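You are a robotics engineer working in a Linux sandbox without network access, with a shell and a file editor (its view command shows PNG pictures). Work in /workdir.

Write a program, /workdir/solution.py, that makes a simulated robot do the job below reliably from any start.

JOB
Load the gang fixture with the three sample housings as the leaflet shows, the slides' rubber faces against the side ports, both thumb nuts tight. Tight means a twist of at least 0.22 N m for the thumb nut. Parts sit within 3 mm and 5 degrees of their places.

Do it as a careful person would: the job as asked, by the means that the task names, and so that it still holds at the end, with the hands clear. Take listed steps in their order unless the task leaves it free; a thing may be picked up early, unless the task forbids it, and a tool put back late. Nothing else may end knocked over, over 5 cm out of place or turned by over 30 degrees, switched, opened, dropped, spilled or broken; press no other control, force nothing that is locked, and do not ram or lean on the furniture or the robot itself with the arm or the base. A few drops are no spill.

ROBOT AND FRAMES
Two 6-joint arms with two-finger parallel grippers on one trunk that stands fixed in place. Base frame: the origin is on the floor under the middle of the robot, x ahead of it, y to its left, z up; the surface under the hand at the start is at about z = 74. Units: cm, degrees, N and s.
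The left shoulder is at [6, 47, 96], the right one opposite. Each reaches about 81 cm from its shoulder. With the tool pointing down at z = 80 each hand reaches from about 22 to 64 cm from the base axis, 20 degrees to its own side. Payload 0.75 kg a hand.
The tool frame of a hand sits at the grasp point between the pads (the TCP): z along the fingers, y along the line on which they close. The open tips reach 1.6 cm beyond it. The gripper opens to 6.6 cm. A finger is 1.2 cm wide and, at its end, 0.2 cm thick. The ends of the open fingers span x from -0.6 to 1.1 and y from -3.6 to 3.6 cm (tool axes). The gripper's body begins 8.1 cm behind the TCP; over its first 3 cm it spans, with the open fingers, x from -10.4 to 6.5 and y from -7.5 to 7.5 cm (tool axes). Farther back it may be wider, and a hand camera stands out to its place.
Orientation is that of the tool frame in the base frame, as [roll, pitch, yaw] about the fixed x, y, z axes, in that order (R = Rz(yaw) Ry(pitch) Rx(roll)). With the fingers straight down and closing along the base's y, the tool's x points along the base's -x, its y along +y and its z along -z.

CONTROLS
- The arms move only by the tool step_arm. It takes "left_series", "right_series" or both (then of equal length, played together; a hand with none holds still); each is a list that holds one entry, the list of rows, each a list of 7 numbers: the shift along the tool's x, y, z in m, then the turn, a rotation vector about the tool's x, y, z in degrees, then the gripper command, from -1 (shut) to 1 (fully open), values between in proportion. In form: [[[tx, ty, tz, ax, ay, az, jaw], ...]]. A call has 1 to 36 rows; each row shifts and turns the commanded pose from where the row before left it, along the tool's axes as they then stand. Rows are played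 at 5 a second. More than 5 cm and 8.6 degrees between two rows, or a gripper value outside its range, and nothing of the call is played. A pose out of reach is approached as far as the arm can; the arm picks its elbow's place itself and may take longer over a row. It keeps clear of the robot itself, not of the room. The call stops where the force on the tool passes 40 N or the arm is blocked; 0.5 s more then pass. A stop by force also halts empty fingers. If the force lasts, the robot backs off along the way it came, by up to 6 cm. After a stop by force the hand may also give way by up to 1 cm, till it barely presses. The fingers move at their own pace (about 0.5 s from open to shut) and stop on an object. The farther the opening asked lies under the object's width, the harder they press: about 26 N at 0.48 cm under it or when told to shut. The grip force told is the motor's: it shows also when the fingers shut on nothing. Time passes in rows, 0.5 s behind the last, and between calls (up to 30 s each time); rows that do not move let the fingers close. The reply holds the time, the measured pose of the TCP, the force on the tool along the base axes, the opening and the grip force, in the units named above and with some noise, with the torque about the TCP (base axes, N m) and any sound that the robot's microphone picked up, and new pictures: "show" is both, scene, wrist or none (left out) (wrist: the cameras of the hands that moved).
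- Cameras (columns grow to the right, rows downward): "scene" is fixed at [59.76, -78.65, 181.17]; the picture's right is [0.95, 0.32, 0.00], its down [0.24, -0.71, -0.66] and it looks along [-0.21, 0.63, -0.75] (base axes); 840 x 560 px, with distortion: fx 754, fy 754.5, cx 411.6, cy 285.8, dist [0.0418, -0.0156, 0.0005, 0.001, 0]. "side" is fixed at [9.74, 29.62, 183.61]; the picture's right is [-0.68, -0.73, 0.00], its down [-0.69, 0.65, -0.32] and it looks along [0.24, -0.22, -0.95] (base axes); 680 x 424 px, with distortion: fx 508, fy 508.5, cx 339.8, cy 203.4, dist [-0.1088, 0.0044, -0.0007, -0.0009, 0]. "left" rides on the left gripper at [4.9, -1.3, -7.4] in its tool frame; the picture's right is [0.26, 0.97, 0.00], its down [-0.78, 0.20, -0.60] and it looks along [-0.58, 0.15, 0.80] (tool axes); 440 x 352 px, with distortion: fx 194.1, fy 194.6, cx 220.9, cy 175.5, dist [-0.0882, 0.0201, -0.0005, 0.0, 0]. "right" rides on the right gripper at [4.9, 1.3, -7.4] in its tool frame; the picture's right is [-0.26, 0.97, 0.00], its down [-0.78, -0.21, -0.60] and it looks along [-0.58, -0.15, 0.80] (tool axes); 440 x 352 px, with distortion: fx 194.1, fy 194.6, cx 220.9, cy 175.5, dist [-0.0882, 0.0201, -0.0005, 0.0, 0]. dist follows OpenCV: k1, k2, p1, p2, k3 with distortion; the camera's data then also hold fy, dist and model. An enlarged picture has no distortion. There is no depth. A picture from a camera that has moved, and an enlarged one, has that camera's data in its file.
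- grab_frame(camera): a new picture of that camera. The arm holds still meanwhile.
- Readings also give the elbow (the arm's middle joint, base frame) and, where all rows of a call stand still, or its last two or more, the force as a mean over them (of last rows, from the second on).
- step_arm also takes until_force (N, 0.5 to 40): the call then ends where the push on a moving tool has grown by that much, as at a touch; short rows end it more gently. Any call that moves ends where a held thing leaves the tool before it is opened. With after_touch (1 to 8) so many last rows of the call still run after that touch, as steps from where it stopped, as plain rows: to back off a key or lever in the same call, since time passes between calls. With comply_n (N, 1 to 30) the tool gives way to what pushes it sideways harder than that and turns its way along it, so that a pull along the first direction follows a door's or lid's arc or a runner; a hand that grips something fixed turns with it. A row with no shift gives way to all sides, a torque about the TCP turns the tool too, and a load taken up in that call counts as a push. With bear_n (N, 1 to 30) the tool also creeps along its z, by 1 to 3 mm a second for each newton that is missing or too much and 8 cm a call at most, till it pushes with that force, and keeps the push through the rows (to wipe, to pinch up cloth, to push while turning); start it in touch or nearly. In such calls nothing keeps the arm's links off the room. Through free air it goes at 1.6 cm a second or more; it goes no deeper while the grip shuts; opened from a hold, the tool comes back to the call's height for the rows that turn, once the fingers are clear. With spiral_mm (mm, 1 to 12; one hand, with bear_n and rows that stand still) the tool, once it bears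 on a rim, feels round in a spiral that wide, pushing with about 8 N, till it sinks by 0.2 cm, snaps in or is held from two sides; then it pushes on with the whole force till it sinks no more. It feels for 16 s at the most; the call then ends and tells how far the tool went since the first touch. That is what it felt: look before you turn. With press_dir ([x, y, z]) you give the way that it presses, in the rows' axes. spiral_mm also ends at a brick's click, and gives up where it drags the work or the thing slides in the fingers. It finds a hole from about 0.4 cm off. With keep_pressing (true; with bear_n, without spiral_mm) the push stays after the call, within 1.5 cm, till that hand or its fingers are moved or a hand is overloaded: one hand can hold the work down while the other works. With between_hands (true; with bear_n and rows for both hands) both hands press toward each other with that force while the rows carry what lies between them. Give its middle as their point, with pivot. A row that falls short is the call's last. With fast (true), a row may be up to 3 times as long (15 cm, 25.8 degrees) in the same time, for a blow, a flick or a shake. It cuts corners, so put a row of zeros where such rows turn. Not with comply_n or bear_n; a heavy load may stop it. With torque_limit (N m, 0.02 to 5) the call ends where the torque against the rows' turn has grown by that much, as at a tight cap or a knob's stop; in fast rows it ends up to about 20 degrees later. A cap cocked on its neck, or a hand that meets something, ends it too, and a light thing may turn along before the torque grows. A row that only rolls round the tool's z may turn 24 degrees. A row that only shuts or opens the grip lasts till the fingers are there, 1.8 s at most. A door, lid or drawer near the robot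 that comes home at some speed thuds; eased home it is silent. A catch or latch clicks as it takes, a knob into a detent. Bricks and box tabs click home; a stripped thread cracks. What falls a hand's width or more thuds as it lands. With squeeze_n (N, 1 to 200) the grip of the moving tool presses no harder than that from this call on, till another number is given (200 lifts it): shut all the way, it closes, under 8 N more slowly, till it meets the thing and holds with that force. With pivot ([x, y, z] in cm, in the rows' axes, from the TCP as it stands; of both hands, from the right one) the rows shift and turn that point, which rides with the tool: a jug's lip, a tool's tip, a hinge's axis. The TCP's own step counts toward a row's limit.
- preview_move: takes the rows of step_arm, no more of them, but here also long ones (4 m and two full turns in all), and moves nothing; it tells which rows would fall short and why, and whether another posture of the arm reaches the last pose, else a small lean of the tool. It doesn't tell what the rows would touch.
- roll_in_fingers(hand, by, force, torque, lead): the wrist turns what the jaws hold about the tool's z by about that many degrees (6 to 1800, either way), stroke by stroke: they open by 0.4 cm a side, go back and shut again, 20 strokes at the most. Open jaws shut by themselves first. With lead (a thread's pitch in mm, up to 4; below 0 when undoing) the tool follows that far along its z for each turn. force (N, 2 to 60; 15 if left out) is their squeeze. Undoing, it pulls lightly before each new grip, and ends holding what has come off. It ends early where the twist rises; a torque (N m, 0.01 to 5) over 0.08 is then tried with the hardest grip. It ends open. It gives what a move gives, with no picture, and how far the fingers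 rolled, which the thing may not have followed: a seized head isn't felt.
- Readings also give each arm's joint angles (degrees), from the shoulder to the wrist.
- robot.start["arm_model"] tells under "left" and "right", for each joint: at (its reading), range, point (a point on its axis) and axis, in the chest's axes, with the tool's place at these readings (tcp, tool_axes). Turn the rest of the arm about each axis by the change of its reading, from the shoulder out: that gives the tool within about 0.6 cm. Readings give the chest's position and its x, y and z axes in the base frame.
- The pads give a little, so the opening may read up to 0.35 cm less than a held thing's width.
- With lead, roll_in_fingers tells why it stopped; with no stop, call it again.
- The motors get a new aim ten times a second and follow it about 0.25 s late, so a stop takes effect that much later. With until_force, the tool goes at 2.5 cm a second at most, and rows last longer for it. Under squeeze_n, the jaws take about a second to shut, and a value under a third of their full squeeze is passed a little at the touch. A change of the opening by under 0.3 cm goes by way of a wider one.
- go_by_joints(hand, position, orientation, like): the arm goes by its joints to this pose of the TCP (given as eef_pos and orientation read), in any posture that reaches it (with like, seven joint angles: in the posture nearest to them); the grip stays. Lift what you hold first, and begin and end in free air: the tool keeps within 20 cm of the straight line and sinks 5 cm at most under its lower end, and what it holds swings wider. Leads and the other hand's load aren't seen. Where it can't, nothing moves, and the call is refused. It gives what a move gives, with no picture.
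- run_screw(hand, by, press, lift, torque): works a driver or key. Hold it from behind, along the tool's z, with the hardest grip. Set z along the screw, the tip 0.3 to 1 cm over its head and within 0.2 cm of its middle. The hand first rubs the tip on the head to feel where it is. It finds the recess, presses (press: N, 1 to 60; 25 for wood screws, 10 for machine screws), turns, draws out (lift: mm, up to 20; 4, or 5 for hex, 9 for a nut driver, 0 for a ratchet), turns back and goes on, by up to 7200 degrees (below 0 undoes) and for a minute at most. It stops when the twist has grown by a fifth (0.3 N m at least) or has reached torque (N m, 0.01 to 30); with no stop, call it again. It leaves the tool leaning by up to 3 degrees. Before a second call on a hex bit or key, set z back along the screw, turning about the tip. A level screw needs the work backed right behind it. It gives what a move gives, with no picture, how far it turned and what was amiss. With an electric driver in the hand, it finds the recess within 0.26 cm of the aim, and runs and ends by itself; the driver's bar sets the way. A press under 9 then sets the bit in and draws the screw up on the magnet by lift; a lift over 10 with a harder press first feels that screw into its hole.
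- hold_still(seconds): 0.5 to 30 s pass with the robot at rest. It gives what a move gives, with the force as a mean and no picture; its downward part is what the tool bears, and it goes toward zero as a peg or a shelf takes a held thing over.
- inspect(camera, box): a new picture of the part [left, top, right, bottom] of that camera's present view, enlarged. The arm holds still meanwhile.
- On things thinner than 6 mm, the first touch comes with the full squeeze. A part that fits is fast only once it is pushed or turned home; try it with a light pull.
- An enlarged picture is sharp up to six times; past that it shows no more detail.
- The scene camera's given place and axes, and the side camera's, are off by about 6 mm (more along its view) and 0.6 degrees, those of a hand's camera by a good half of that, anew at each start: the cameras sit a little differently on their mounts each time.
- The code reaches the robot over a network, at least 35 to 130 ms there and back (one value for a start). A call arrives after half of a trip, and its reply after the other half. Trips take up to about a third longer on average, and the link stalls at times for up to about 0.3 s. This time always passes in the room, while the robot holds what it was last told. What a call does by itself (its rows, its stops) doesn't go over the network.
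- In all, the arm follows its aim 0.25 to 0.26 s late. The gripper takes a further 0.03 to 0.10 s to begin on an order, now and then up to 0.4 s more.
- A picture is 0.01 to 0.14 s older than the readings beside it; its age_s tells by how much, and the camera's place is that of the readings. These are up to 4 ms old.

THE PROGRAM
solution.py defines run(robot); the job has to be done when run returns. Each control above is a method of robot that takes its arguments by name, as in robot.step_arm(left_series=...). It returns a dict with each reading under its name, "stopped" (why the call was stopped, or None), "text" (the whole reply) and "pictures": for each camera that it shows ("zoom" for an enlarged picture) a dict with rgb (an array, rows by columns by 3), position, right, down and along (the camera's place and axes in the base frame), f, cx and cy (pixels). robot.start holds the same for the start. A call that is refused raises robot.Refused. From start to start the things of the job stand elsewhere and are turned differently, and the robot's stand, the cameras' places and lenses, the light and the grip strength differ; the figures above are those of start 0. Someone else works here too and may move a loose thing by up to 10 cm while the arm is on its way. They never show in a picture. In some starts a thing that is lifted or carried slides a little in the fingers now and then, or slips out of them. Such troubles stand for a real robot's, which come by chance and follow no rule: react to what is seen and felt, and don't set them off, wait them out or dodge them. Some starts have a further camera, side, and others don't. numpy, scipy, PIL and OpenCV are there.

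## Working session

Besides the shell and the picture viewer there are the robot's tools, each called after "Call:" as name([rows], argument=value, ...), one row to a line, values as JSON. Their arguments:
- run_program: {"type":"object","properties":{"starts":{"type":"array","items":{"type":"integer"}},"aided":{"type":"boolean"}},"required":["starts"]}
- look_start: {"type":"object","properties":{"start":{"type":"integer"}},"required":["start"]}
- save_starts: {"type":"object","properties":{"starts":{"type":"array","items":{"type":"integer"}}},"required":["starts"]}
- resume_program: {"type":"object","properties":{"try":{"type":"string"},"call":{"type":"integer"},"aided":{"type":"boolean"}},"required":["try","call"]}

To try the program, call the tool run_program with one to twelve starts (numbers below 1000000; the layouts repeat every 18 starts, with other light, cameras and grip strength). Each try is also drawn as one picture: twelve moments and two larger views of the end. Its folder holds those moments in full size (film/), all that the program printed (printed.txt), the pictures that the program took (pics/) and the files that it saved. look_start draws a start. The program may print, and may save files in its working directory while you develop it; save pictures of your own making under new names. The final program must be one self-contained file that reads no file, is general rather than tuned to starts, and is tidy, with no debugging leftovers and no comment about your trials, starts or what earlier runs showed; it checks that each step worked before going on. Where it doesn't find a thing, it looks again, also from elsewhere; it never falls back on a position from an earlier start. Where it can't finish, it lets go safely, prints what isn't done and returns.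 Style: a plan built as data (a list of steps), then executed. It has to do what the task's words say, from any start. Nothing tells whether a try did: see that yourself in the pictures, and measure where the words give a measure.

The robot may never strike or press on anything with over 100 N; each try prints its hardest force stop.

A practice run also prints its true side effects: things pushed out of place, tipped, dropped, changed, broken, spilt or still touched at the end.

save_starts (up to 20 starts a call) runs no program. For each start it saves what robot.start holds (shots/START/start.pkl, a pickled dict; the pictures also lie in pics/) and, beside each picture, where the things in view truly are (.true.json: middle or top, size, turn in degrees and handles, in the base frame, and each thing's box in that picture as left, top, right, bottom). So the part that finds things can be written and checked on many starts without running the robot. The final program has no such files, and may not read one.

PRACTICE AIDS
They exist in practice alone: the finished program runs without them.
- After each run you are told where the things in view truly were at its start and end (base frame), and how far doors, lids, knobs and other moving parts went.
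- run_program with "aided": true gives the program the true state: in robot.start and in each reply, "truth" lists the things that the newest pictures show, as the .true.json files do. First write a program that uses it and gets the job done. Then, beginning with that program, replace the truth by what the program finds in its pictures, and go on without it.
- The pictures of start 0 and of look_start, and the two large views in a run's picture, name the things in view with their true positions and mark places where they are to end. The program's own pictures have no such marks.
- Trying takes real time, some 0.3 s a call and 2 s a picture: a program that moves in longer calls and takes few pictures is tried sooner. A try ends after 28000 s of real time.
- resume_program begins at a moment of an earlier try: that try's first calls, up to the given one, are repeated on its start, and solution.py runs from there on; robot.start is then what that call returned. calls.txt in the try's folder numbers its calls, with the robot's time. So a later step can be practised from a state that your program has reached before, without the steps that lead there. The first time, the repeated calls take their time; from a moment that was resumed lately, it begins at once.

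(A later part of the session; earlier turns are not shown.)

```bash
cd /workdir && cat src/i_moves.py src/j_skills.py
```

```text
# ---------------------------------------------------------------- seats, and the way of a thing to its seat

class Seat:
    """A place for a thing, on the fixture or on the thing in another seat.

    entry is how high the thing is when it begins to enter, and marks are its points that have to be in line then.
    lead is how far toward +x it had best go on the lower and on the upper part of its way down.
    """

    def __init__(self, name, kind, offset, entry, under=None, marks=((0, 0, 0),), lead=(0, 0)):
        self.name, self.kind, self.offset, self.entry, self.under = name, kind, pose(offset), entry, under
        self.marks, self.lead, self.entered, self.thing = np.array(marks, float), lead, min(0.77, entry - 0.05), None

    @property
    def T(self):
        if self.under is None:
            return self.offset
        return (self.under.thing or self.under).T @ self.offset

    def way(self, height):
        """Where the thing should be at this height, relative to its place."""
        return np.interp(height, (4.5, 6.5), self.lead) * X + height * UP


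def fixture_seats():
    seats = []
    for name, y in zip(("left", "middle", "right"), NESTS):
        nest = Seat(f"{name} housing", HOUSING, (-1.5, y, FLOOR), 1.75, marks=(-4 * X, 6 * X), lead=(-0.1, -0.1))
        port = Seat(f"{name} sleeve", SLEEVE, PORT - 0.84 * UP, 0.84, nest)
        seats += [nest, Seat(f"{name} slide", SLIDE, (6.65, y, FLOOR), 8.95, lead=(-0.1, 0.1)), port,
                  Seat(f"{name} nipple", NIPPLE, 0.64 * UP, 1.21, port)]
    seats.append(Seat("bar", BAR, (PORT_X, 0, PLATE + 11.03), 2.25, marks=np.outer(STUDS, Y)))
    seats += [Seat(f"{name} nut", NUT, (PORT_X, y, STUD_TOP - 0.2), 0.2) for name, y in zip(("left", "right"), STUDS)]
    return {seat.name: seat for seat in seats}


class Stop:
    """Where a thing may be brought, a seat or a place on the table, and what its further way would cost.

    With a sweep, the thing is not let go of there, but drawn that far over the table as a rake.
    """

    def __init__(self, T, seat=None, onward=0.0, sweep=None):
        self.T, self.seat, self.onward, self.sweep = T, seat, onward, sweep
        self.rise = 0.7 + (seat.entry if seat else 2.5 * (T[2, 3] > 0.3))


def stop_costs(hand, kind, grips, stops, terrain):
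    """The cost of each grip at each stop, with the thing turned in the best of its equal ways."""
    poses, rises = np.array([stop.T for stop in stops]), np.array([stop.rise for stop in stops])
    costs = grip_costs(hand, kind, grips, poses, rises, terrain).min(1)
    swept = [k for k, stop in enumerate(stops) if stop.sweep is not None]
    for share in (0.5, 1) if swept else ():
        further = shifted(poses[swept], [share * stops[k].sweep for k in swept])
        costs[swept] = np.maximum(costs[swept], grip_costs(hand, kind, grips, further, rises[swept], terrain).min(1))
    return np.where(np.outer([bool(stop.seat) for stop in stops], [grip.loose for grip in grips]), np.inf, costs)


def rake_stops(hands, thing, terrain):
    """Ways to push a small thing over the table, with an upright slide, to where it can be gripped."""
    kind, middle, stops = thing.kind, thing.middle * (X + Y), []
    outline, foot = (thing.corners - middle) * (X + Y), SLIDE.surface[SLIDE.surface[:, 2] < 0.1]
    for way in (circle(24) * np.arange(4, 14, 3)[:, None, None]).reshape(-1, 3):
        steps = np.linspace(0 * way, way, 14)
        if terrain.gaps(pose(middle + steps), 0.6 * outline, 0)[0].min() < -0.05:
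            continue
        cost = min(stop_costs(hand, kind, kind.grips, [Stop(pose(middle + way))], terrain).min() for hand in hands)
        for skew, aside, flip in box_corners((-24, -12, 0, 12, 24), (-0.8, 0, 0.8), (0, 180)) if cost < 9 else ():
            R = rot_z(heading(way) + skew)
            T = pose(middle + R @ [(outline @ R[:, 0]).min() - 1.4, aside, 0.7], R @ rot_z(flip))
            adrift = abs(0.7 * np.radians(skew) * norm(way) + aside)
            if terrain.gaps(shifted(T, steps), foot, 1)[0].min() > 0:
                stops.append(Stop(T, onward=2 * cost + 0.1 * norm(way) + abs(aside) + adrift ** 2, sweep=way + 0.8 * unit(way)))
    return sorted(stops, key=lambda stop: stop.onward)[:400]


def table_stops(kind, things, terrain):
    """Free places for such things to stand upright, or, if one of them does not, also to lie on their side."""
    rests = kind.rests[:1 + any(thing.T[2, 2] < 0.9 for thing in things)]
    return [Stop(T) for rest in rests for T in free_places(kind, rest, terrain, 900 // max(len(kind.symmetries), 2))]


def rate_stops(hands, kind, goals, relays, terrain):
    """Work out what it costs to get from each relay stop, by further ones if need be, to one of the goals."""
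    stops = goals + relays
    costs = np.hstack([stop_costs(hand, kind, kind.grips, stops, terrain) for hand in hands])
    tolls = np.array([6 + 2 * (kind is SLIDE and not stop.seat) for stop in relays])
    onward = np.r_[[stop.onward for stop in goals], tolls * np.inf]
    for _ in range(3):
        onward[len(goals):] = tolls + (costs + (costs + onward[:, None]).min(0)).min(1)[len(goals):]
    for stop, cost in zip(stops, onward):
        stop.onward = cost
    return [stop for stop in stops if np.isfinite(stop.onward)]


class Carry:
    """The easiest way for a hand to bring a thing to one of these stops."""

    def __init__(self, hand, thing, stops, terrain):
        self.hand, self.thing, self.cost, kind = hand, thing, np.inf, thing.kind
        if thing.held is None:
            grips = kind.grips
            first = grip_costs(hand, kind, grips, [thing.T], [Stop(thing.T, thing.seat).rise], terrain)[0]
        else:
            grips, first = [thing.grip], np.array([[0 if hand.load is thing else np.inf]])
        usable = np.nonzero(np.isfinite(first.min(0)))[0]
        if len(usable) and stops:
            costs = stop_costs(hand, kind, [grips[g] for g in usable], stops, terrain)
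            costs += first.min(0)[usable] + [[stop.onward] for stop in stops]
            stop, g = np.unravel_index(costs.argmin(), costs.shape)
            self.cost, self.stop, self.grip = costs.min(), stops[stop], grips[usable[g]]
            self.pick = thing.T @ kind.symmetries[first[:, usable[g]].argmin()] @ self.grip.T
            last = grip_costs(hand, kind, [self.grip], [self.stop.T], [self.stop.rise], terrain)
            self.target = self.stop.T @ kind.symmetries[last.argmin()]


# ---------------------------------------------------------------- picking up and putting down

# How far off a thing may lie, as a twist: first as a rule, then after a mishap.
ON_TABLE = [(0.3, 0.3, 0.12, 0.25, 0.25, 2), (0.8, 0.8, 0.2, 0.5, 0.5, 6)]
IN_FINGERS = [(0.15, 0.08, 0.15, 0.3, 0.4, 0.8), (0.6, 0.15, 0.6, 1.5, 8, 2)]
JUST_PUT = [(0.2, 0.2, 0.15, 0.7, 0.7, 1.5), (0.5, 0.3, 0.5, 4, 7, 2)]
ON_FIXTURE = [(0.15, 0.15, 0.1, 0.2, 0.2, 0.6)]


def above(hand, T, height):
    """A tool pose above T, drawn in toward the shoulder where the arm doesn't reach that."""
    inward = unit((apply(hand.base(), hand.shoulder) - T[:3, 3]) * (X + Y))
    poses = shifted(T, height * UP + np.outer(np.arange(0, 6, 0.3), inward))
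    return poses[np.minimum(hand.joints(poses)[1], 0.5).argmax()]


def displacement(kind, A, B):
    """How far, in cm and degrees, a thing in pose B lies from pose A."""
    turns = [norm(turn_of(R.T @ B[:3, :3])) for R in (A @ kind.symmetries)[:, :3, :3]]
    angle = angle_between(A[:3, 2], B[:3, 2]) if len(turns) > 2 else min(turns)
    return norm(apply(A, kind.shape.middle) - apply(B, kind.shape.middle)), angle


class Wrench:
    """A hand as it stands to turn one nut: with its fingertips clear of the bar, and its wrist turned back."""

    LEVEL, SPAN, TORQUE = STUD_TOP + 0.58, 165, 0.3

    def __init__(self, hand, tool):
        self.hand, self.turns = hand, 0.0
        self.tool = tool @ pose(R=rot_z(-self.SPAN - hand.joints(tool)[0][5]))

    def stroke(self, end):
        """Turn the wrist to this reading; says whether it got there before the torque rose."""
        hand, begin = self.hand, self.hand.q[5]
        try:
            hand.roll(end, 36, torque_limit=self.TORQUE)
        except Trouble:
            if "torque" not in hand.reply["stopped"]:
                raise
        self.turns += (hand.q[5] - begin) / 360
        log("      stroke", hand.q[5] - begin, self.turns, hand.tool[:3, 3], hand.reply[hand.side + "_ft_torque"][2], hand.width, hand.reply["stopped"] and "STOP")
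        return not hand.reply["stopped"]


class Handler(Bench):
    """Picks things up and puts them down, by sight."""

    def close_up(self, hand, points):
        """A new picture, enlarged on these points."""
        view = hand.snap((points[:, None] + box_corners(*[(-0.5, 0.5)] * 3)).reshape(-1, 3))
        view.focus = (points.min(0) + points.max(0)) / 2
        if hand.load:
            hand.load.T = hand.tool @ hand.load.held
        return view

    def locate(self, thing, view, spreads, shape=None):
        """The fit of a thing in a picture, near to where it is thought to be; None if there is no good one."""
        centre, axes, best, needed = view.focus, np.eye(6), None, 0.45
        if thing.held is not None:
            centre, axes = apply(view.hand.tool, thing.grip.pad), np.kron(np.eye(2), view.hand.tool[:3, :3])
        for deviations, find in zip(spreads, (partial(fit_shape, tries=100), hunt_shape)):
            spread = axes * np.square(deviations) @ axes.T
            fit = find(self.expose([view], [thing]), shape or thing.kind.shape, thing.T, spread, centre)
            surprise = fit.temper(thing.T, spread, view.pixel_size(centre))
            log("      look", view.number, thing.kind.name, spreads.index(deviations), twist_between(thing.T, fit.T, centre), fit.share, fit.count, float(surprise))
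            if fit.share > needed and fit.count > 25:
                best, needed = fit, fit.share + (0.07 if surprise < 10 else -0.03)
            view.fitted = thing.kind.name, thing.T, (best or fit).T, view.blockers
            if needed > 0.8 and surprise < 10:
                break
        if best and len(thing.kind.symmetries) > 2:
            best.T = best.T @ pose(R=rot_z(-heading((inverse(thing.T) @ best.T)[:, 0])))
        return best

    def confirm(self, hand, thing):
        """See exactly where a thing lies, and, if it lies on its side, which way round."""
        view, expected = self.close_up(hand, thing.corners), thing.T
        fits = []
        for flip in (0, 180) if abs(expected[2, 2]) < 0.5 else (0,):
            thing.T = twisted(expected, np.r_[0, 0, 0, 0, 0, flip], thing.middle)
            fits.append(self.locate(thing, view, ON_TABLE))
        if not any(fits):
            raise thing.lost("is not where it was")
        best = max(filter(None, fits), key=lambda fit: fit.share + 0.03 * (fit is fits[0]))
        thing.T = best.T
        if best is not fits[0]:
            raise Trouble(f"a {thing.kind.name} lies the other way round")

    def hover(self, hand, T, height):
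        self.travel(hand, hand.joints(above(hand, T, height))[0])

    def rise(self, hand, T, clear):
        """Go straight up from T till clear, and some way on."""
        hand.glide(shifted(T, clear * UP), np.zeros(3), 1.2)
        hand.glide(above(hand, T, clear + 2.5), np.zeros(3), 2.0)

    def line_up(self, hand, T, marks, tolerance):
        """Bring these points of the tool to where they lie in pose T. Sticky joints follow best on the way down."""
        tip = marks.mean(0)
        for _ in range(5):
            hand.glide(above(hand, T, 1.0), tip, 1.2)
            hand.sink(T, tip)
            misses = hand.miss(T, marks)
            log("      line up", misses.ravel())
            if np.linalg.norm(misses[:, :2], axis=1).max() < tolerance:
                break

    def pick(self, carry):
        """Grip a thing and lift it."""
        hand, thing, grip = carry.hand, carry.thing, carry.grip
        thing.T, hand.opening = carry.pick @ inverse(grip.T), grip.width + PLAY
        self.hover(hand, carry.pick, max(4.5, thing.corners[:, 2].max() + 3 - carry.pick[2, 3]))
        self.confirm(hand, thing)
        tool = thing.T @ grip.T
        self.line_up(hand, tool, grip.pad[None], 0.22)
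        hand.set_opening(0.0)
        log("      width", hand.width, grip.width, hand.miss(tool, grip.pad))
        if abs(hand.width - grip.width + 0.1) > 0.4:
            hand.set_opening(grip.width + PLAY)
            raise thing.lost("was missed")
        clear = Stop(thing.T, thing.seat).rise
        if thing.seat:
            thing.seat.thing = thing.seat = None
        hand.load, thing.grip = thing, grip
        thing.held = shifted(inverse(grip.T), hand.miss(tool, grip.pad) @ hand.tool[:3, :3] * [1, 0, 1])
        self.rise(hand, tool, clear)

    def check_hold(self, hand):
        """See how the thing lies in the fingers. Unless that is as planned, the way on has to be planned anew."""
        thing = hand.load
        thing.T = hand.tool @ thing.held
        if not hand.holds():
            raise Trouble(f"the fingers have shut on the {thing.kind.name}")
        seen = self.locate(thing, self.close_up(hand, thing.corners), IN_FINGERS)
        if seen:
            thing.T, thing.held = seen.T, inverse(hand.tool) @ seen.T
            off, angle = displacement(thing.kind, inverse(thing.grip.T), thing.held)
            if off > 0.55 or angle > 5:
                thing.grip = thing.grip.changed(inverse(thing.held), angle > 12)
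                raise Trouble(f"the {thing.kind.name} has slid in the fingers")
        elif not thing.grip.loose:
            thing.grip = thing.grip.changed(thing.grip.T, True)
            raise Trouble(f"the {thing.kind.name} is not seen in the fingers")

    def look_at_seat(self, hand, seat, error):
        """A picture of a seat, and how the hand's reckoning displaces things there: as given, unless it shows that."""
        base = seat.under.thing if seat.under else self.things[0]
        size = 3.0 if seat.under or seat.kind is NUT else 9.0
        view = self.close_up(hand, (apply(seat.T, seat.marks)[:, None] + box_corners(*[(-size, size)] * 2, (0, size))).reshape(-1, 3))
        seen = self.locate(base, view, ON_FIXTURE, PORT_RIM if base.kind is HOUSING else None)
        return view, seen.T @ inverse(base.T) if seen and seen.count > 60 else error

    def insert(self, hand, seat, target):
        """Lower the thing in the hand, a little at a time, into its seat at this pose; says whether it went in."""
        thing = hand.load
        tool, marks = target @ inverse(thing.held), apply(thing.held, seat.marks)
        tip = marks.mean(0)
        self.line_up(hand, shifted(tool, seat.way(seat.entry + 0.35)), marks, 0.1 + 0.05 * (len(marks) > 1))
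        height, step, unloaded = -hand.miss(tool, tip)[2], 0.9, hand.upthrust
        while height > 0.1 and step < 1.8:
            level, last = shifted(tool, seat.way(height)), height
            if norm(hand.miss(level, tip)) > 0.17 and step < 1:
                hand.glide(level, tip, 0.6, free=False)
                log("      trim", hand.miss(tool, tip))
            hand.glide(shifted(tool, seat.way(max(height, 0.5) - step)), tip, 0.6, free=height > 5.5)
            height = -hand.miss(tool, tip)[2]
            log("      insert", step, hand.miss(tool, tip), hand.reply[hand.side + "_contact_force"])
            step = 0.9 if height < last - 0.2 else step + 0.4
            if hand.upthrust > unloaded + 4.5 and (step > 1 or height < seat.entered):
                break
        if height > seat.entered:
            hand.relax()
            self.rise(hand, tool, seat.entry + 0.7)
        return height <= seat.entered

    def let_go(self, hand):
        thing = hand.load
        hand.relax()
        hand.set_opening(thing.grip.width + PLAY)
        thing.T, thing.held, hand.load = hand.tool @ thing.held, None, None
        self.rise(hand, hand.tool, max(2.0, thing.corners[:, 2].max() + 0.5 - hand.tool[2, 3]))

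    def set_down(self, hand, target):
        """Put the thing in the hand on the table, and see where it has come to rest."""
        thing = hand.load
        tool, foot = target @ inverse(thing.held), thing.held[:3, 3]
        self.line_up(hand, shifted(tool, 0.5 * UP), foot[None], 0.5)
        for depth in (0.15, 0.45, 0.8):
            hand.glide(shifted(tool, -depth * UP), foot, 0.4, free=False)
            log("      set down", hand.miss(tool, foot))
            if hand.miss(tool, foot)[2] > -0.15:
                break
        self.let_go(hand)
        thing.T = target
        self.confirm(hand, thing)

    def sweep(self, hand, stop):
        """Lower the slide in the hand to just over the table, and draw it along."""
        tool, foot = stop.T @ inverse(hand.load.held), hand.load.held[:3, 3]
        self.line_up(hand, shifted(tool, 3.3 * UP), foot[None], 0.3)
        hand.sink(tool, foot)
        for share in (0.3, 0.65, 1):
            hand.glide(shifted(tool, share * stop.sweep), foot, 0.35)
            log("      sweep", hand.miss(shifted(tool, share * stop.sweep), foot))
        hand.glide(shifted(tool, stop.sweep - 0.6 * unit(stop.sweep)), foot, 0.35)
        self.rise(hand, hand.tool, 3.5)

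    def check_seated(self, hand, thing, seat, target, error):
        """See whether a thing that was let go of sits in its seat."""
        thing.T, thing.seat = target, seat
        view, error = self.look_at_seat(hand, seat, error)
        thing.T = error @ target
        seen = self.locate(thing, view, JUST_PUT)
        if seen is None:
            raise thing.lost("is not where it was put")
        thing.T = inverse(error) @ seen.T
        off, angle = displacement(thing.kind, target, thing.T)
        log("      put off", off, angle)
        if off < 0.3 + 0.04 * seat.entry and angle < min(5, 45 / thing.kind.size):
            thing.T, seat.thing = seat.T, thing

    def peek(self, hand, tool):
        """How far a hand must stand back from over a seat to see it past the small thing that it holds."""
        back, ray = -unit(tool[:3, 0] * (X + Y)), tool[:3, :3] @ (hand.load.held - hand.mount)[:3, 3]
        return back * max(0, 3.0 + 3.5 * (ray @ back) / ray[2]) * (hand.load.kind.size < 5)

    def put(self, carry):
        """Bring the thing in the hand to its stop."""
        hand, thing, stop, seat = carry.hand, carry.thing, carry.stop, carry.stop.seat
        for attempt in range(7):
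            tool = carry.target @ inverse(thing.held)
            back = self.peek(hand, tool) * bool(seat)
            self.hover(hand, shifted(tool, back), stop.rise + 2.8)
            self.check_hold(hand)
            if seat is None:
                return self.set_down(hand, carry.target) if stop.sweep is None else self.sweep(hand, stop)
            error = self.look_at_seat(hand, seat, pose())[1]
            if norm(back) > 1.5:
                hand.glide(above(hand, tool, stop.rise + 2.2), np.zeros(3), 1.5)
            nudges = [0.3 * Y, 0.15 * X, 0.5 * Y] if seat.kind is SLIDE else [0.12 * X, 0.12 * Y, 0 * X]
            target = shifted(error @ carry.target, (attempt > 1) * (-1) ** attempt * nudges[attempt // 2 - 1])
            if self.insert(hand, seat, target):
                if seat.kind is NUT:
                    return self.start_thread(hand, seat, target)
                self.let_go(hand)
                return self.check_seated(hand, thing, seat, carry.target, error)
        thing.grip.cost += 4
        thing.grip = thing.grip.changed(thing.grip.T, True)
        raise Trouble(f"the {seat.name} does not go in")

    def start_thread(self, hand, seat, target):
        """Give the nut in the hand its first turns."""
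        nut, tool = hand.load, target @ inverse(hand.load.held)
        nut.wrench = Wrench(hand, pose(target[:3, 3] * (X + Y) + Wrench.LEVEL * UP, tool[:3, :3]) @ pose(-nut.grip.pad))
        nut.wrench.stroke(Wrench.SPAN)
        nut.T, nut.held, hand.load, nut.seat, seat.thing = seat.T, None, None, seat, nut
        while nut.wrench.turns < 4.4:
            if not self.turn_nut(nut, 2 * Wrench.SPAN):
                raise Trouble(f"the {seat.name} binds")
        self.leave_nut(nut)

    def turn_nut(self, nut, angle):
        """Grip a nut anew and turn it; says whether it went all that way."""
        wrench, hand = nut.wrench, nut.wrench.hand
        hand.set_opening(nut.grip.width + PLAY)
        hand.roll(-Wrench.SPAN, 16)
        for _ in range(4):
            miss = hand.miss(wrench.tool, nut.grip.pad)
            if norm(miss[:2]) < 0.22 and abs(miss[2]) < 0.24:
                break
            self.line_up(hand, wrench.tool, nut.grip.pad[None], 0.22)
        hand.set_opening(0.0)
        if abs(hand.width - nut.grip.width) > 0.4:
            raise nut.lost("is not on its stud")
        return wrench.stroke(angle - Wrench.SPAN)

    def leave_nut(self, nut):
        hand = nut.wrench.hand
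        hand.set_opening(nut.grip.width + PLAY)
        self.rise(hand, hand.tool, 2.0)
```

```bash
cd /workdir && cat src/c_models.py src/d_find.py
```

```text
# ---------------------------------------------------------------- the things of the job (cm)
# All places are given in the fixture's frame, in which the table top lies at z = 0.

PLATE, FLOOR = 1.4, 2.2
NESTS = (9.0, 0.0, -9.0)
STUDS = (15.5, -15.5)
PORT_X = -1.03
STUD_TOP = PLATE + 13.28
PORT = np.array([0.53, 0.0, 7.94])


def fixture_shape():
    """Origin under the plate's middle; the slots lie toward +x."""
    s, h = Shape(), PLATE
    s.box((-9, 9), (-18, 18), (h - 1.2, h))
    s.outline([[-8.79, -5.53, h], [-7.46, -5.53, h], [-7.46, 5.53, h], [-8.79, 5.53, h]])
    for x, y, _ in box_corners((-7.5, 7.5), (-16.5, 16.5), (0,)):
        s.ring([x, y, h + 0.03], 0.43)
    for y in STUDS:
        s.lathe([PORT_X, y, h], [(0.8, 0), (0.8, 10.98), (0.4, 10.98), (0.4, 13.13), (0.28, 13.28)], rings=(1, 4))
    for y in NESTS:
        for k in (-1, 1):
            wall = (3.61, 0), (3.61, 2.55), (2.99, 2.55), (2.72, 2.26), (2.72, 0)
            s.prism([[-7.14, y + k * a, h + b] for a, b in wall], 12.82 * X)
            guide = (3.61, 0), (3.61, 4.75), (2.53, 4.75), (2.26, 4.39), (2.26, 0)
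            s.prism([[5.99, y + k * a, h + b] for a, b in guide], 1.28 * X)
        for half, wall in ((2.72, ((-7.14, 0), (-7.14, 1.62), (-6.58, 1.62), (-6.27, 1.26), (-6.27, 0))),
                           (3.61, ((5.68, 0), (5.68, 2.84), (5.95, 3.39), (5.99, 3.39), (5.99, 0))),
                           (3.61, ((8.09, 0), (8.09, 6.53), (7.58, 6.53), (7.27, 6.04), (7.27, 0)))):
            s.prism([[a, y - half, h + b] for a, b in wall], 2 * half * Y)
        s.box((-6.27, 5.68), (y - 2.72, y + 2.72), (h, FLOOR), edges=False)
        s.box((0.68, 5.68), (y - 2.72, y + 2.72), (h, h + 2.13), edges=False)
        s.line([0.68, y - 2.72, h + 2.13], [0.68, y + 2.72, h + 2.13])
    return s


def port_shape():
    """The top port of a housing, in the housing's frame."""
    return Shape().lathe(PORT * X, [(1.47, 6.2), (1.47, PORT[2])], rings=(1,)).ring(PORT, 1.11)


def housing_shape():
    """Origin under the middle; the side port points along +x, the open shroud with the contacts along -x."""
    s = port_shape()
    tube = [(1.13, 1.85), (1.81, 3.53), (1.81, 6.98), (1.96, 6.98), (1.96, 7.4)]
    s.lathe(6.98 * UP, tube, X, rings=(3, 4)).ring([7.4, 0, 6.98], 1.49, X)
    s.body(np.vstack([box_corners((-4.7, -1.06), (-1.08, 1.08), (6.2, 8.03)),
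                      box_corners((-4.7, -1.53), (-1.55, 1.55), (6.2, 8.03)),
                      box_corners((-4.7, -1.53), (-1.08, 1.08), (8.49,))]))
    s.rounding([-1.53, 0, 8.03], 0.47, (-1.08, 1.08), Y, [1, 0, 1])
    s.lathe([-4.53, 0, 9.65], [(0.73, -1.08), (0.73, -0.68)], Y)
    s.ring([-4.53, -1.08, 9.65], 0.36, Y).ring([-4.53, -0.68, 9.65], 0.36, Y)
    s.box((-4.75, 2.33), (-2.1, 2.1), (3.17, 6.28), edges=False)
    s.outline([[-4.75, -2.1, 6.28], [2.33, -2.1, 6.28], [2.33, 2.1, 6.28], [-4.75, 2.1, 6.28]], closed=False)
    base = [[x, k * y, 1.6] for k in (-1, 1) for x, y in ((-4.6, 2.55), (6.5, 2.55), (7.13, 1.95))]
    s.prism(base, 1.57 * UP, edges=False).box((-4.0, 0.0), (-2.55, 2.55), (0, 1.6), edges=False)
    s.box((-7.28, -4.7), (-1.3, 1.3), (9.07, 9.19), edges=False).box((-5.0, -4.7), (-1.3, 1.3), (1.43, 9.07), edges=False)
    s.outline([[-7.28, -1.3, 9.19], [-7.28, 1.3, 9.19], [-4.7, 1.3, 9.19], [-4.7, -1.3, 9.19]])
    for x, y, z in ((7.13, 1.95, 1.75), (7.13, 1.95, 3.17), (-7.28, 1.13, 9.07)):
        s.line([x, -y, z], [x, y, z])
    s.line([-6.52, 0.85, 2.2], [-6.52, 0.85, 8.97])
    for z in 8.03 - 0.883 * np.arange(7):
        s.outline([[-6.58, 0.155 * a, z + 0.155 * b] for a, b in ((-1, -1), (-1, 1), (1, 1), (1, -1))])
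    for k in (-1, 1):
        s.rounding([0, 1.08 * k, 8.03], 0.47, (-4.5, -1.53), X, [0, k, 1])
        s.rounding([-1.53, 1.08 * k, 0], 0.47, (6.2, 8.03), UP, [1, k, 0])
        s.lathe([-6.98, 0.91 * k, 9.19], [(0.16, 0), (0.16, 0.33)], rings=(1,))
        s.line([-7.28, 1.13 * k, 6.53], [-7.28, 1.55 * k, 6.53])
        for inner, low, high in ((1.13, 6.71, 9.33), (1.55, 1.43, 6.71)):
            s.box((-7.36, -7.17), (k * inner, k * (inner + 0.275)), (low, high))
            s.box((-7.28, -4.75), (k * (inner + 0.03), k * (inner + 0.17)), (low, min(high - 0.04, 9.07)), edges=False)
        for x0, x1, y, z in ((2.33, 5.9, 1.88, 6.28), (-3.8, 0, 2.55, 0), (1.8, 6.5, 2.55, 1.75),
                             (-3.8, 6.5, 2.55, 3.17), (-7.17, -4.75, 1.8, 6.68)):
            s.line([x0, k * y, z], [x1, k * y, z])
    return s


def slide_shape():
    """Origin under the middle; the rubber faces -x."""
    return Shape().box((-0.6, 0.6), (-2.19, 2.19), (0, 10.6)).ring([-0.61, 0, 7.0], 2.1, X)


def sleeve_shape():
    profile = [(0.9, 0), (1.1, 0.4), (1.1, 0.84), (1.4, 0.84), (1.4, 1.78), (1.33, 1.85)]
    return Shape().lathe([0, 0, 0], profile, rings=(0, 3, 4)).ring(1.85 * UP, 0.75).ring(-0.001 * UP, 0.58)


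def nipple_shape():
    profile = [(0.4, 0), (0.56, 0.35), (0.56, 1.21), (1.1, 1.21), (1.1, 2.5), (0.5, 2.5), (0.5, 3.2), (0.3, 3.7)]
    return Shape().lathe([0, 0, 0], profile, rings=(0, 3, 4)).ring(3.7 * UP, 0.2)


def nut_shape():
    profile = [(0.82, 0), (0.82, 0.6), (1.65, 0.6), (1.62, 1.8)]
    return Shape().lathe([0, 0, 0], profile, rings=(0, 2, 3)).ring(1.8 * UP, 0.43)


def bar_shape():
    """Origin under the middle; the length lies along y."""
    s = Shape().box((-1.5, 1.5), (-17, 17), (0, 1.2))
    for y, z, _ in box_corners(NESTS + STUDS, (0, 1.2), (0,)):
        s.ring([0, y, z], 0.48 if y in STUDS else 0.65)
    return s


def finger_shape():
    """The edges of the open fingers, in the tool frame."""
    s = Shape()
    for k in (-1, 1):
        for line in (((1.55, 3.58, -2.0), (0.82, 3.3, 1.62), (-0.19, 3.3, 1.62), (-1.58, 3.62, -3.0)),
                     ((0.8, 3.55, -2.55), (0.39, 3.3, -0.33), (-0.5, 3.54, -3.0)),
                     ((0.82, 3.41, 1.62), (1.6, 4.82, -2.0))):
            s.outline(np.multiply(line, [1, k, 1]), closed=False)
    return s


def leaflet_shape():
    """Origin at the middle of the lower front edge; the print faces -x."""
    s = Shape().outline([[0, -21, 0.5], [15, -21, 26.5], [15, 21, 26.5], [0, 21, 0.5]])
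    return s.prism([[-0.3, -21, 0], [15, -21, 26.5], [16, -21, 24.5], [2, -21, 0]], 42 * Y, edges=False)


def surface_points(hulls, spacing):
    points = []
    for corners in hulls:
        for a, b, c in corners[ConvexHull(corners).simplices]:
            steps = np.linspace(0, 1, 2 + int(max(norm(b - a), norm(c - b), norm(c - a)) / spacing * 1.5))
            u, v = np.array(np.meshgrid(steps, steps))[:, steps[:, None] + steps < 1.001, None]
            points.append(a + u * (b - a) + v * (c - a))
    return thinned(np.vstack(hulls + points), spacing)


class Gripper:
    """The gripper's shape in the tool frame at one opening."""

    FINGER = np.array([(0.85, 0, 1.62), (-0.22, 0, 1.62), (0.85, 0.2, 1.62), (-0.22, 0.2, 1.62),
                       (2.1, 0.3, -4.1), (-2.3, 0.4, -5.1), (2.0, 2.2, -3.6), (-2.3, 2.3, -5.1)])

    def __init__(self, sign, width):
        carriage = box_corners((-2.5, 2.7), (0.35, 3.0), (-7.6, -4.4))
        jaws = [(part + width / 2 * Y) * [1, k, 1] for part in (self.FINGER, carriage) for k in (-1, 1)]
        rail = ((-1.9, 1.9), (-7.5, 7.5), (-10.2, -7.65)), ((-3.4, 3.2), (-6.3, 6.3), (-11, -9))
        camera = (4.3, 6.5), (1.3 * sign - 1.2, 1.3 * sign + 1.2), (-9.4, -6.9)
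        block = (-10.9, -6), (-2.2, 2.2), (-14.5, -9.45)
        wrist = ((-6, 2.7), (-2.7, 2.7), (-16, -10)), ((-4, 4), (-4, 4), (-24, -16))
        hulls = jaws + [box_corners(*limits) for limits in (*rail, camera, block, *wrist)]
        self.fingers = Bulk(jaws).grown(0.12)
        self.corners, self.tips, self.body = np.vstack(hulls), surface_points(hulls[:2], 0.6), surface_points(hulls, 1.5)
        self.tips, self.body = self.tips[self.tips[:, 2] > -2], self.body[self.body[:, 2] < -1.5]


gripper = cache(Gripper)


class Grip:
    """A way to hold a thing: the tool's pose in the thing's frame, with the fingertips down to a given level.

    A loose grip is good for moving a thing about the table, but not for seating it.
    """

    def __init__(self, place, level, width, yaw, tilt, depth=0.4, cost=0.0, lean=0.0, across=0.3, loose=False):
        self.width, self.cost, self.loose, self.pad = width, cost, loose, np.array([across, 0, 1.62 - depth])
        R = rot_z(yaw) @ rot_x(lean) @ rot_y(180 - tilt)
        height = level + depth * abs(R[2, 2]) + 0.55 * abs(R[2, 0]) + (width + PLAY) / 2 * abs(R[2, 1])
        self.T = pose(np.r_[place, height] - R @ self.pad, R)

    def changed(self, T, loose):
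        grip = copy(self)
        grip.T, grip.loose = T, loose or self.loose
        return grip


class Kind:
    """A kind of thing: its shape, its colour, the ways it can rest on the table and those to grip it.

    The colour is given by limits on hue, saturation and lightness, all relative to the table's.
    """

    def __init__(self, name, shape, hue, saturation, lightness, turns=1, lying=(), grips=()):
        self.name, self.shape = name, shape
        self.grips = [grip for grip in grips if shape.bulk.gaps(apply(grip.T, gripper(0, grip.width + PLAY).body), 1).min() > 0.25]
        self.hue, self.saturation, self.lightness = hue, saturation, lightness
        self.symmetries = pose(R=rot_z(np.arange(turns) * 360 / turns))
        self.size = float(np.ptp(shape.corners, axis=0).max())
        self.rests = []
        for R in (np.eye(3), *lying):
            self.rests.append(pose(-np.r_[(R @ shape.middle)[:2], (shape.corners @ R[2]).min()], R))

    def __str__(self):
        return self.name

    def probes(self, rest):
        """Points inside the thing as it rests so, and points just beside it."""
        margin, corners, bulk = 0.5 + 0.05 * self.size, apply(rest, self.shape.corners), self.shape.bulk.at(rest)
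        points = np.random.default_rng(0).uniform(corners.min(0) - margin * (X + Y), corners.max(0) + margin * (X + Y), (9000, 3))
        gaps = bulk.gaps(points, 2 * margin)
        beside = ~bulk.grown(0.3 * margin).hides(1000 * UP, points - 50 * UP) & (gaps < margin)
        return spread_out(points[gaps < -0.05][:200], 48), spread_out(points[beside][:300], 64)

    @cached_property
    def surface(self):
        return surface_points(self.shape.hulls, 1.0)

    def tint(self, colours):
        hue, saturation, lightness = colours
        return (within(hue, self.hue, 8) * within(saturation, self.saturation, 0.06)
                * within(lightness, self.lightness, 0.2))


def both_ways(*angles):
    return sorted({sign * angle for angle in angles for sign in (-1, 1)})


def round_grips(level, width, **options):
    tilts = both_ways(0, 10, 20, 28, 35, 42, 49, 56, 72, 90, 108, 130, 140, 180)
    return [Grip((0, 0), level, width, 0, tilt, **options) for tilt in tilts]


def end_grips(length):
    """Grips from end to end on a round thing that lies on its side."""
    return [Grip((0, 0), -PLAY / 2, length, yaw, 0, 0.55, 2, lean, loose=True) for yaw in (0, 7.5) for lean in (-90, 90)]


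PLAY = 1.0
TILTS = both_ways(0, 8, 16, 23, 30, 36, 42, 48)
ROUND = dict(turns=24, lying=(rot_y(90), rot_y(180)))
ANY = (-999, 999)
HOUSING = Kind("housing", housing_shape(), (-105, -50), (0.11, 0.55), (-0.6, 9), lying=(rot_x(90), rot_x(-90)),
               grips=[Grip((-2.6, 0), 6.65, 3.08, yaw, tilt, 0.8) for yaw in (0, 180) for tilt in TILTS])
SLIDE = Kind("slide", slide_shape(), (-28, 15), (0.45, 9), ANY, lying=(rot_y(90), rot_y(-90), rot_x(90), rot_x(-90)),
             grips=[Grip((0, 0), 9.25, 1.2, yaw, tilt, 0.5) for yaw in (-90, 90) for tilt in TILTS]
             + [Grip((0, 0), 8.8, 4.38, yaw, tilt, 0.7) for yaw in (0, 180) for tilt in TILTS + both_ways(54, 60)]
             + [Grip((0, 0), 8.95, 4.5, yaw + skew, tilt, 1.1, 1 + (skew / 12) ** 2) for yaw in (0, 180)
                for skew in both_ways(9, 16, 20, 25) for tilt in both_ways(42, 48, 53, 56)]
             + [Grip((-0.4 * k * np.sign(tilt), 0), 8.8, 4.38, 90 - 90 * k, tilt, 0.5, 2)
                for k in (-1, 1) for tilt in both_ways(36, 45, 54)])
SLEEVE = Kind("sleeve", sleeve_shape(), (-62, -32), (0.55, 9), ANY, **ROUND, grips=round_grips(1.1, 2.8) + end_grips(1.85))
NIPPLE = Kind("nipple", nipple_shape(), (-95, -62), (0.45, 9), ANY, **ROUND, grips=round_grips(1.55, 2.2) + end_grips(3.7)
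              + [Grip((0, 0), 2.62, 1.0, yaw, tilt, 0.3, 2, loose=True) for yaw in (0, 7.5) for tilt in both_ways(*range(28, 57, 4))])
NUT = Kind("nut", nut_shape(), ANY, (-9, 0.3), (-9, -0.7), **ROUND, grips=round_grips(0.6, 3.28, loose=True) + end_grips(1.8)
           + [Grip((0, 0), 0.5, 3.28, 0, tilt, 0.6, abs(tilt), across=0) for tilt in both_ways(0, 1.5, 3, 4.5, 6)])
BAR = Kind("bar", bar_shape(), (110, 165), (0.3, 9), ANY, turns=2,
           grips=[Grip((0, y), 0.12, 3.0, 90, tilt, 0.5, 1.5 * abs(y) + abs(lean) / 3, lean, loose=bool(lean))
                  for y in both_ways(0, 1, 2, 3) for tilt in TILTS for lean in both_ways(0, 7) if not lean * tilt])
FIXTURE = Kind("fixture", fixture_shape(), ANY, (-9, 0.3), (-9, -0.55))
NEST_BLOCK = Kind("nests", Shape().box((-7.1, 8.1), (-12.6, 12.6), (PLATE, 4.0)), ANY, (-9, 0.3), (-9, -0.55))
LEAFLET = Kind("leaflet", leaflet_shape(), ANY, (-9, 0.25), (0.15, 9))
SLIDE_HOLDER = Kind("slide holder", Shape().box((-6.8, 6.8), (-3.2, 3.2), (0, 3)), ANY, (-9, 0.2), (0.2, 9), turns=2)
NIPPLE_HOLDER = Kind("nipple holder", Shape().box((-6.8, 6.8), (-2, 2), (0, 2)), ANY, (-9, 0.2), (0.2, 9), turns=2)
PORT_RIM = port_shape()
PORT_RIM.hulls = HOUSING.shape.hulls


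# ---------------------------------------------------------------- finding things by colour and shape

WORK_AREA = np.array([[-25.0, -52.0], [32.0, 49.0]])


def grid(area, step):
    """Points on the table, step apart."""
    x, y = np.meshgrid(*(np.arange(low, high, step) for low, high in np.transpose(area)))
    return np.stack([x.ravel(), y.ravel(), np.zeros(x.size)], 1)


def table_colour(views):
    points = grid(WORK_AREA * [0.8, 0.9], 2.0)
    seen = [sample(view.rgb, view.project(points[view.sees(points)])) for view in views if view.sees(points).any()]
    return np.log(np.percentile(np.vstack(seen), 58, axis=0) + 8).astype(np.float32)


class Evidence:
    """Where some pictures show the colour of a kind of thing that rests in a given way."""

    def __init__(self, kind, rest, views):
        self.kind, self.rest, self.views, self.images = kind, rest, views, []
        self.inside, self.beside = kind.probes(rest)
        for view in views:
            image = kind.tint(view.colours(view.hand.table_colour))
            pixels = np.stack(np.meshgrid(*(np.linspace(0, n - 1, n // 6) for n in view.size)), -1)
            ends = view.on_level(pixels, self.inside[:, 2].mean()).reshape(-1, 3)
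            hidden = view.blockers.hides(view.eye, ends).reshape(pixels.shape[:2])
            image[cv2.resize(hidden.astype(np.float32), tuple(view.size)) > 0.2] = np.nan
            self.images.append(np.pad(image, 1, constant_values=np.nan))

    def at(self, points):
        """For each picture, how well these points show the colour; NaN where it doesn't show them."""
        values = []
        for view, image in zip(self.views, self.images):
            pixels = np.clip(view.project(points) + 1.5, 0, view.size + 1).astype(int)
            values.append(image[pixels[..., 1], pixels[..., 0]])
        return np.array(values)

    def cover(self, points):
        values = self.at(points)
        counts = np.isfinite(values).sum(0)
        shares = np.nansum(values, 0) / (counts + 0.01)
        return (shares ** 2.5).sum(-1) / np.sqrt((counts > 0).sum(-1) * points.shape[-2] + 0.01)

    def rate(self, places):
        """How well the colour fills the thing at these places, less how much of it lies beside."""
        spill = np.nan_to_num(np.fmin.reduce(self.at(apply_each(places, self.beside))))
        return self.cover(apply_each(places, self.inside)) - spill.mean(-1)

    def search(self, area, count):
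        """The best few distinct poses in which the thing could rest within the area, with their ratings."""
        kind, random = self.kind, np.random.default_rng(0)
        step, widest = min(0.45 + 0.06 * kind.size, 1.5), (20 if kind is LEAFLET else 180)
        seeds = grid(area, step)
        covers = self.cover(seeds[:, None] + self.inside[:10] * UP)
        seeds = seeds[covers > max(0.1, np.sort(covers)[-500:][0])]
        turning = len(kind.symmetries) < 3 or abs(self.rest[2, 2]) < 0.9
        turn_step = (10 if kind.size > 20 else 20 if kind.size > 5 else 45) * turning
        places = pose(seeds[:, None], rot_z(np.arange(-widest, widest, turn_step) if turning else [0.0])).reshape(-1, 4, 4)
        ratings = np.concatenate([[]] + [self.rate(places[k:k + 1000]) for k in range(0, len(places), 1000)])
        found = []
        while len(found) < count and ratings.max(initial=0) > 0.1:
            first = T = places[ratings.argmax()]
            for scale in (1, 0.7, 0.4, 0.2):
                steps = np.vstack([np.zeros(4), scale * random.normal(size=(30, 4))])
                trials = T @ pose(steps[:, :3] * [0.6 * step, 0.6 * step, 0], rot_z(steps[:, 3] * turn_step / 2))
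                rated = self.rate(trials)
                T = trials[rated.argmax()]
            found.append((float(rated.max()), T @ self.rest))
            for near in (first, T):
                alike = abs(places[:, :3, 0] @ near[:3, 0]) > 0.8
                ratings[alike & (np.linalg.norm(places[:, :3, 3] - near[:3, 3], axis=1) < 2.1 * step)] = 0
        return found


def nearness(eye, points):
    return np.minimum(1, 34 / np.linalg.norm(points - eye, axis=-1)) ** 3


def nearest_views(views, points):
    return sorted(views, key=lambda view: -(view.sees(points) * nearness(view.eye, points)).sum())[:4]


def recognise(kind, area, views, others, level=0.0):
    """A score and the pose for the most convincing thing of a kind that the views show clear of the others."""
    best, best_score, best_rating = None, 0.0, 0.0
    shift, swing = 0.3 + 0.025 * kind.size, 3 + 3 * (kind.size < 20) + 8 * (kind.size < 5)
    for rest in shifted(np.array(kind.rests), level * UP):
        evidence = Evidence(kind, rest, views)
        for rating, rough in evidence.search(area, 8 if kind.size < 40 else 14):
            if rating < best_rating - 0.1:
                break
            near = nearest_views(views, apply(rough @ inverse(rest), evidence.inside))
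            for flip in (0, 180) if kind is HOUSING or abs(rest[2, 2]) < 0.5 else (0,):
                start = twisted(rough, np.r_[0, 0, 0, 0, 0, flip], apply(rough, kind.shape.middle))
                fit = fit_shape(near, kind.shape, start, [shift, shift, 0.3, 0.4, 0.4, swing], tries=100)
                place = fit.T @ inverse(rest)
                rating = float(evidence.rate(place[None])[0])
                score = fit.share + 0.3 * rating
                clear = (others.gaps(apply(place, evidence.inside), 1) < 0).mean() < 0.15
                if score > 0.7: log("   candidate", kind.name, fit.T[:3, 3], round(heading(fit.T[:, 0])), rating, fit.share, fit.count, score, clear)
                if clear and fit.share > 0.55 and fit.count > 20 and score > best_score:
                    flat = pose(place[:3, 3] * [1, 1, place[2, 3] > 0], rot_z(heading(place[:, 0])))
                    best, best_score, best_rating = flat @ rest, score, rating
        if best_score > 0.9:
            break
    return best_score, best


def rubber_shown(T, views):
    """From -1 (red) to 1 (black): what the views show where a slide in this pose has its rubber."""
    spot, votes = apply(T, 1.2 * circle(8) @ rot_y(90) + [-0.66, 0, 7]), [0.0]
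    for view in views:
        seen = view.sees(spot) & (unit(spot - view.eye) @ T[:3, 0] > 0.25)
        if seen.any():
            colours = view.colours(view.hand.table_colour)
            votes += list(sample(NUT.tint(colours) - SLIDE.tint(colours), view.project(spot[seen])).ravel())
    return float(np.mean(votes))
```

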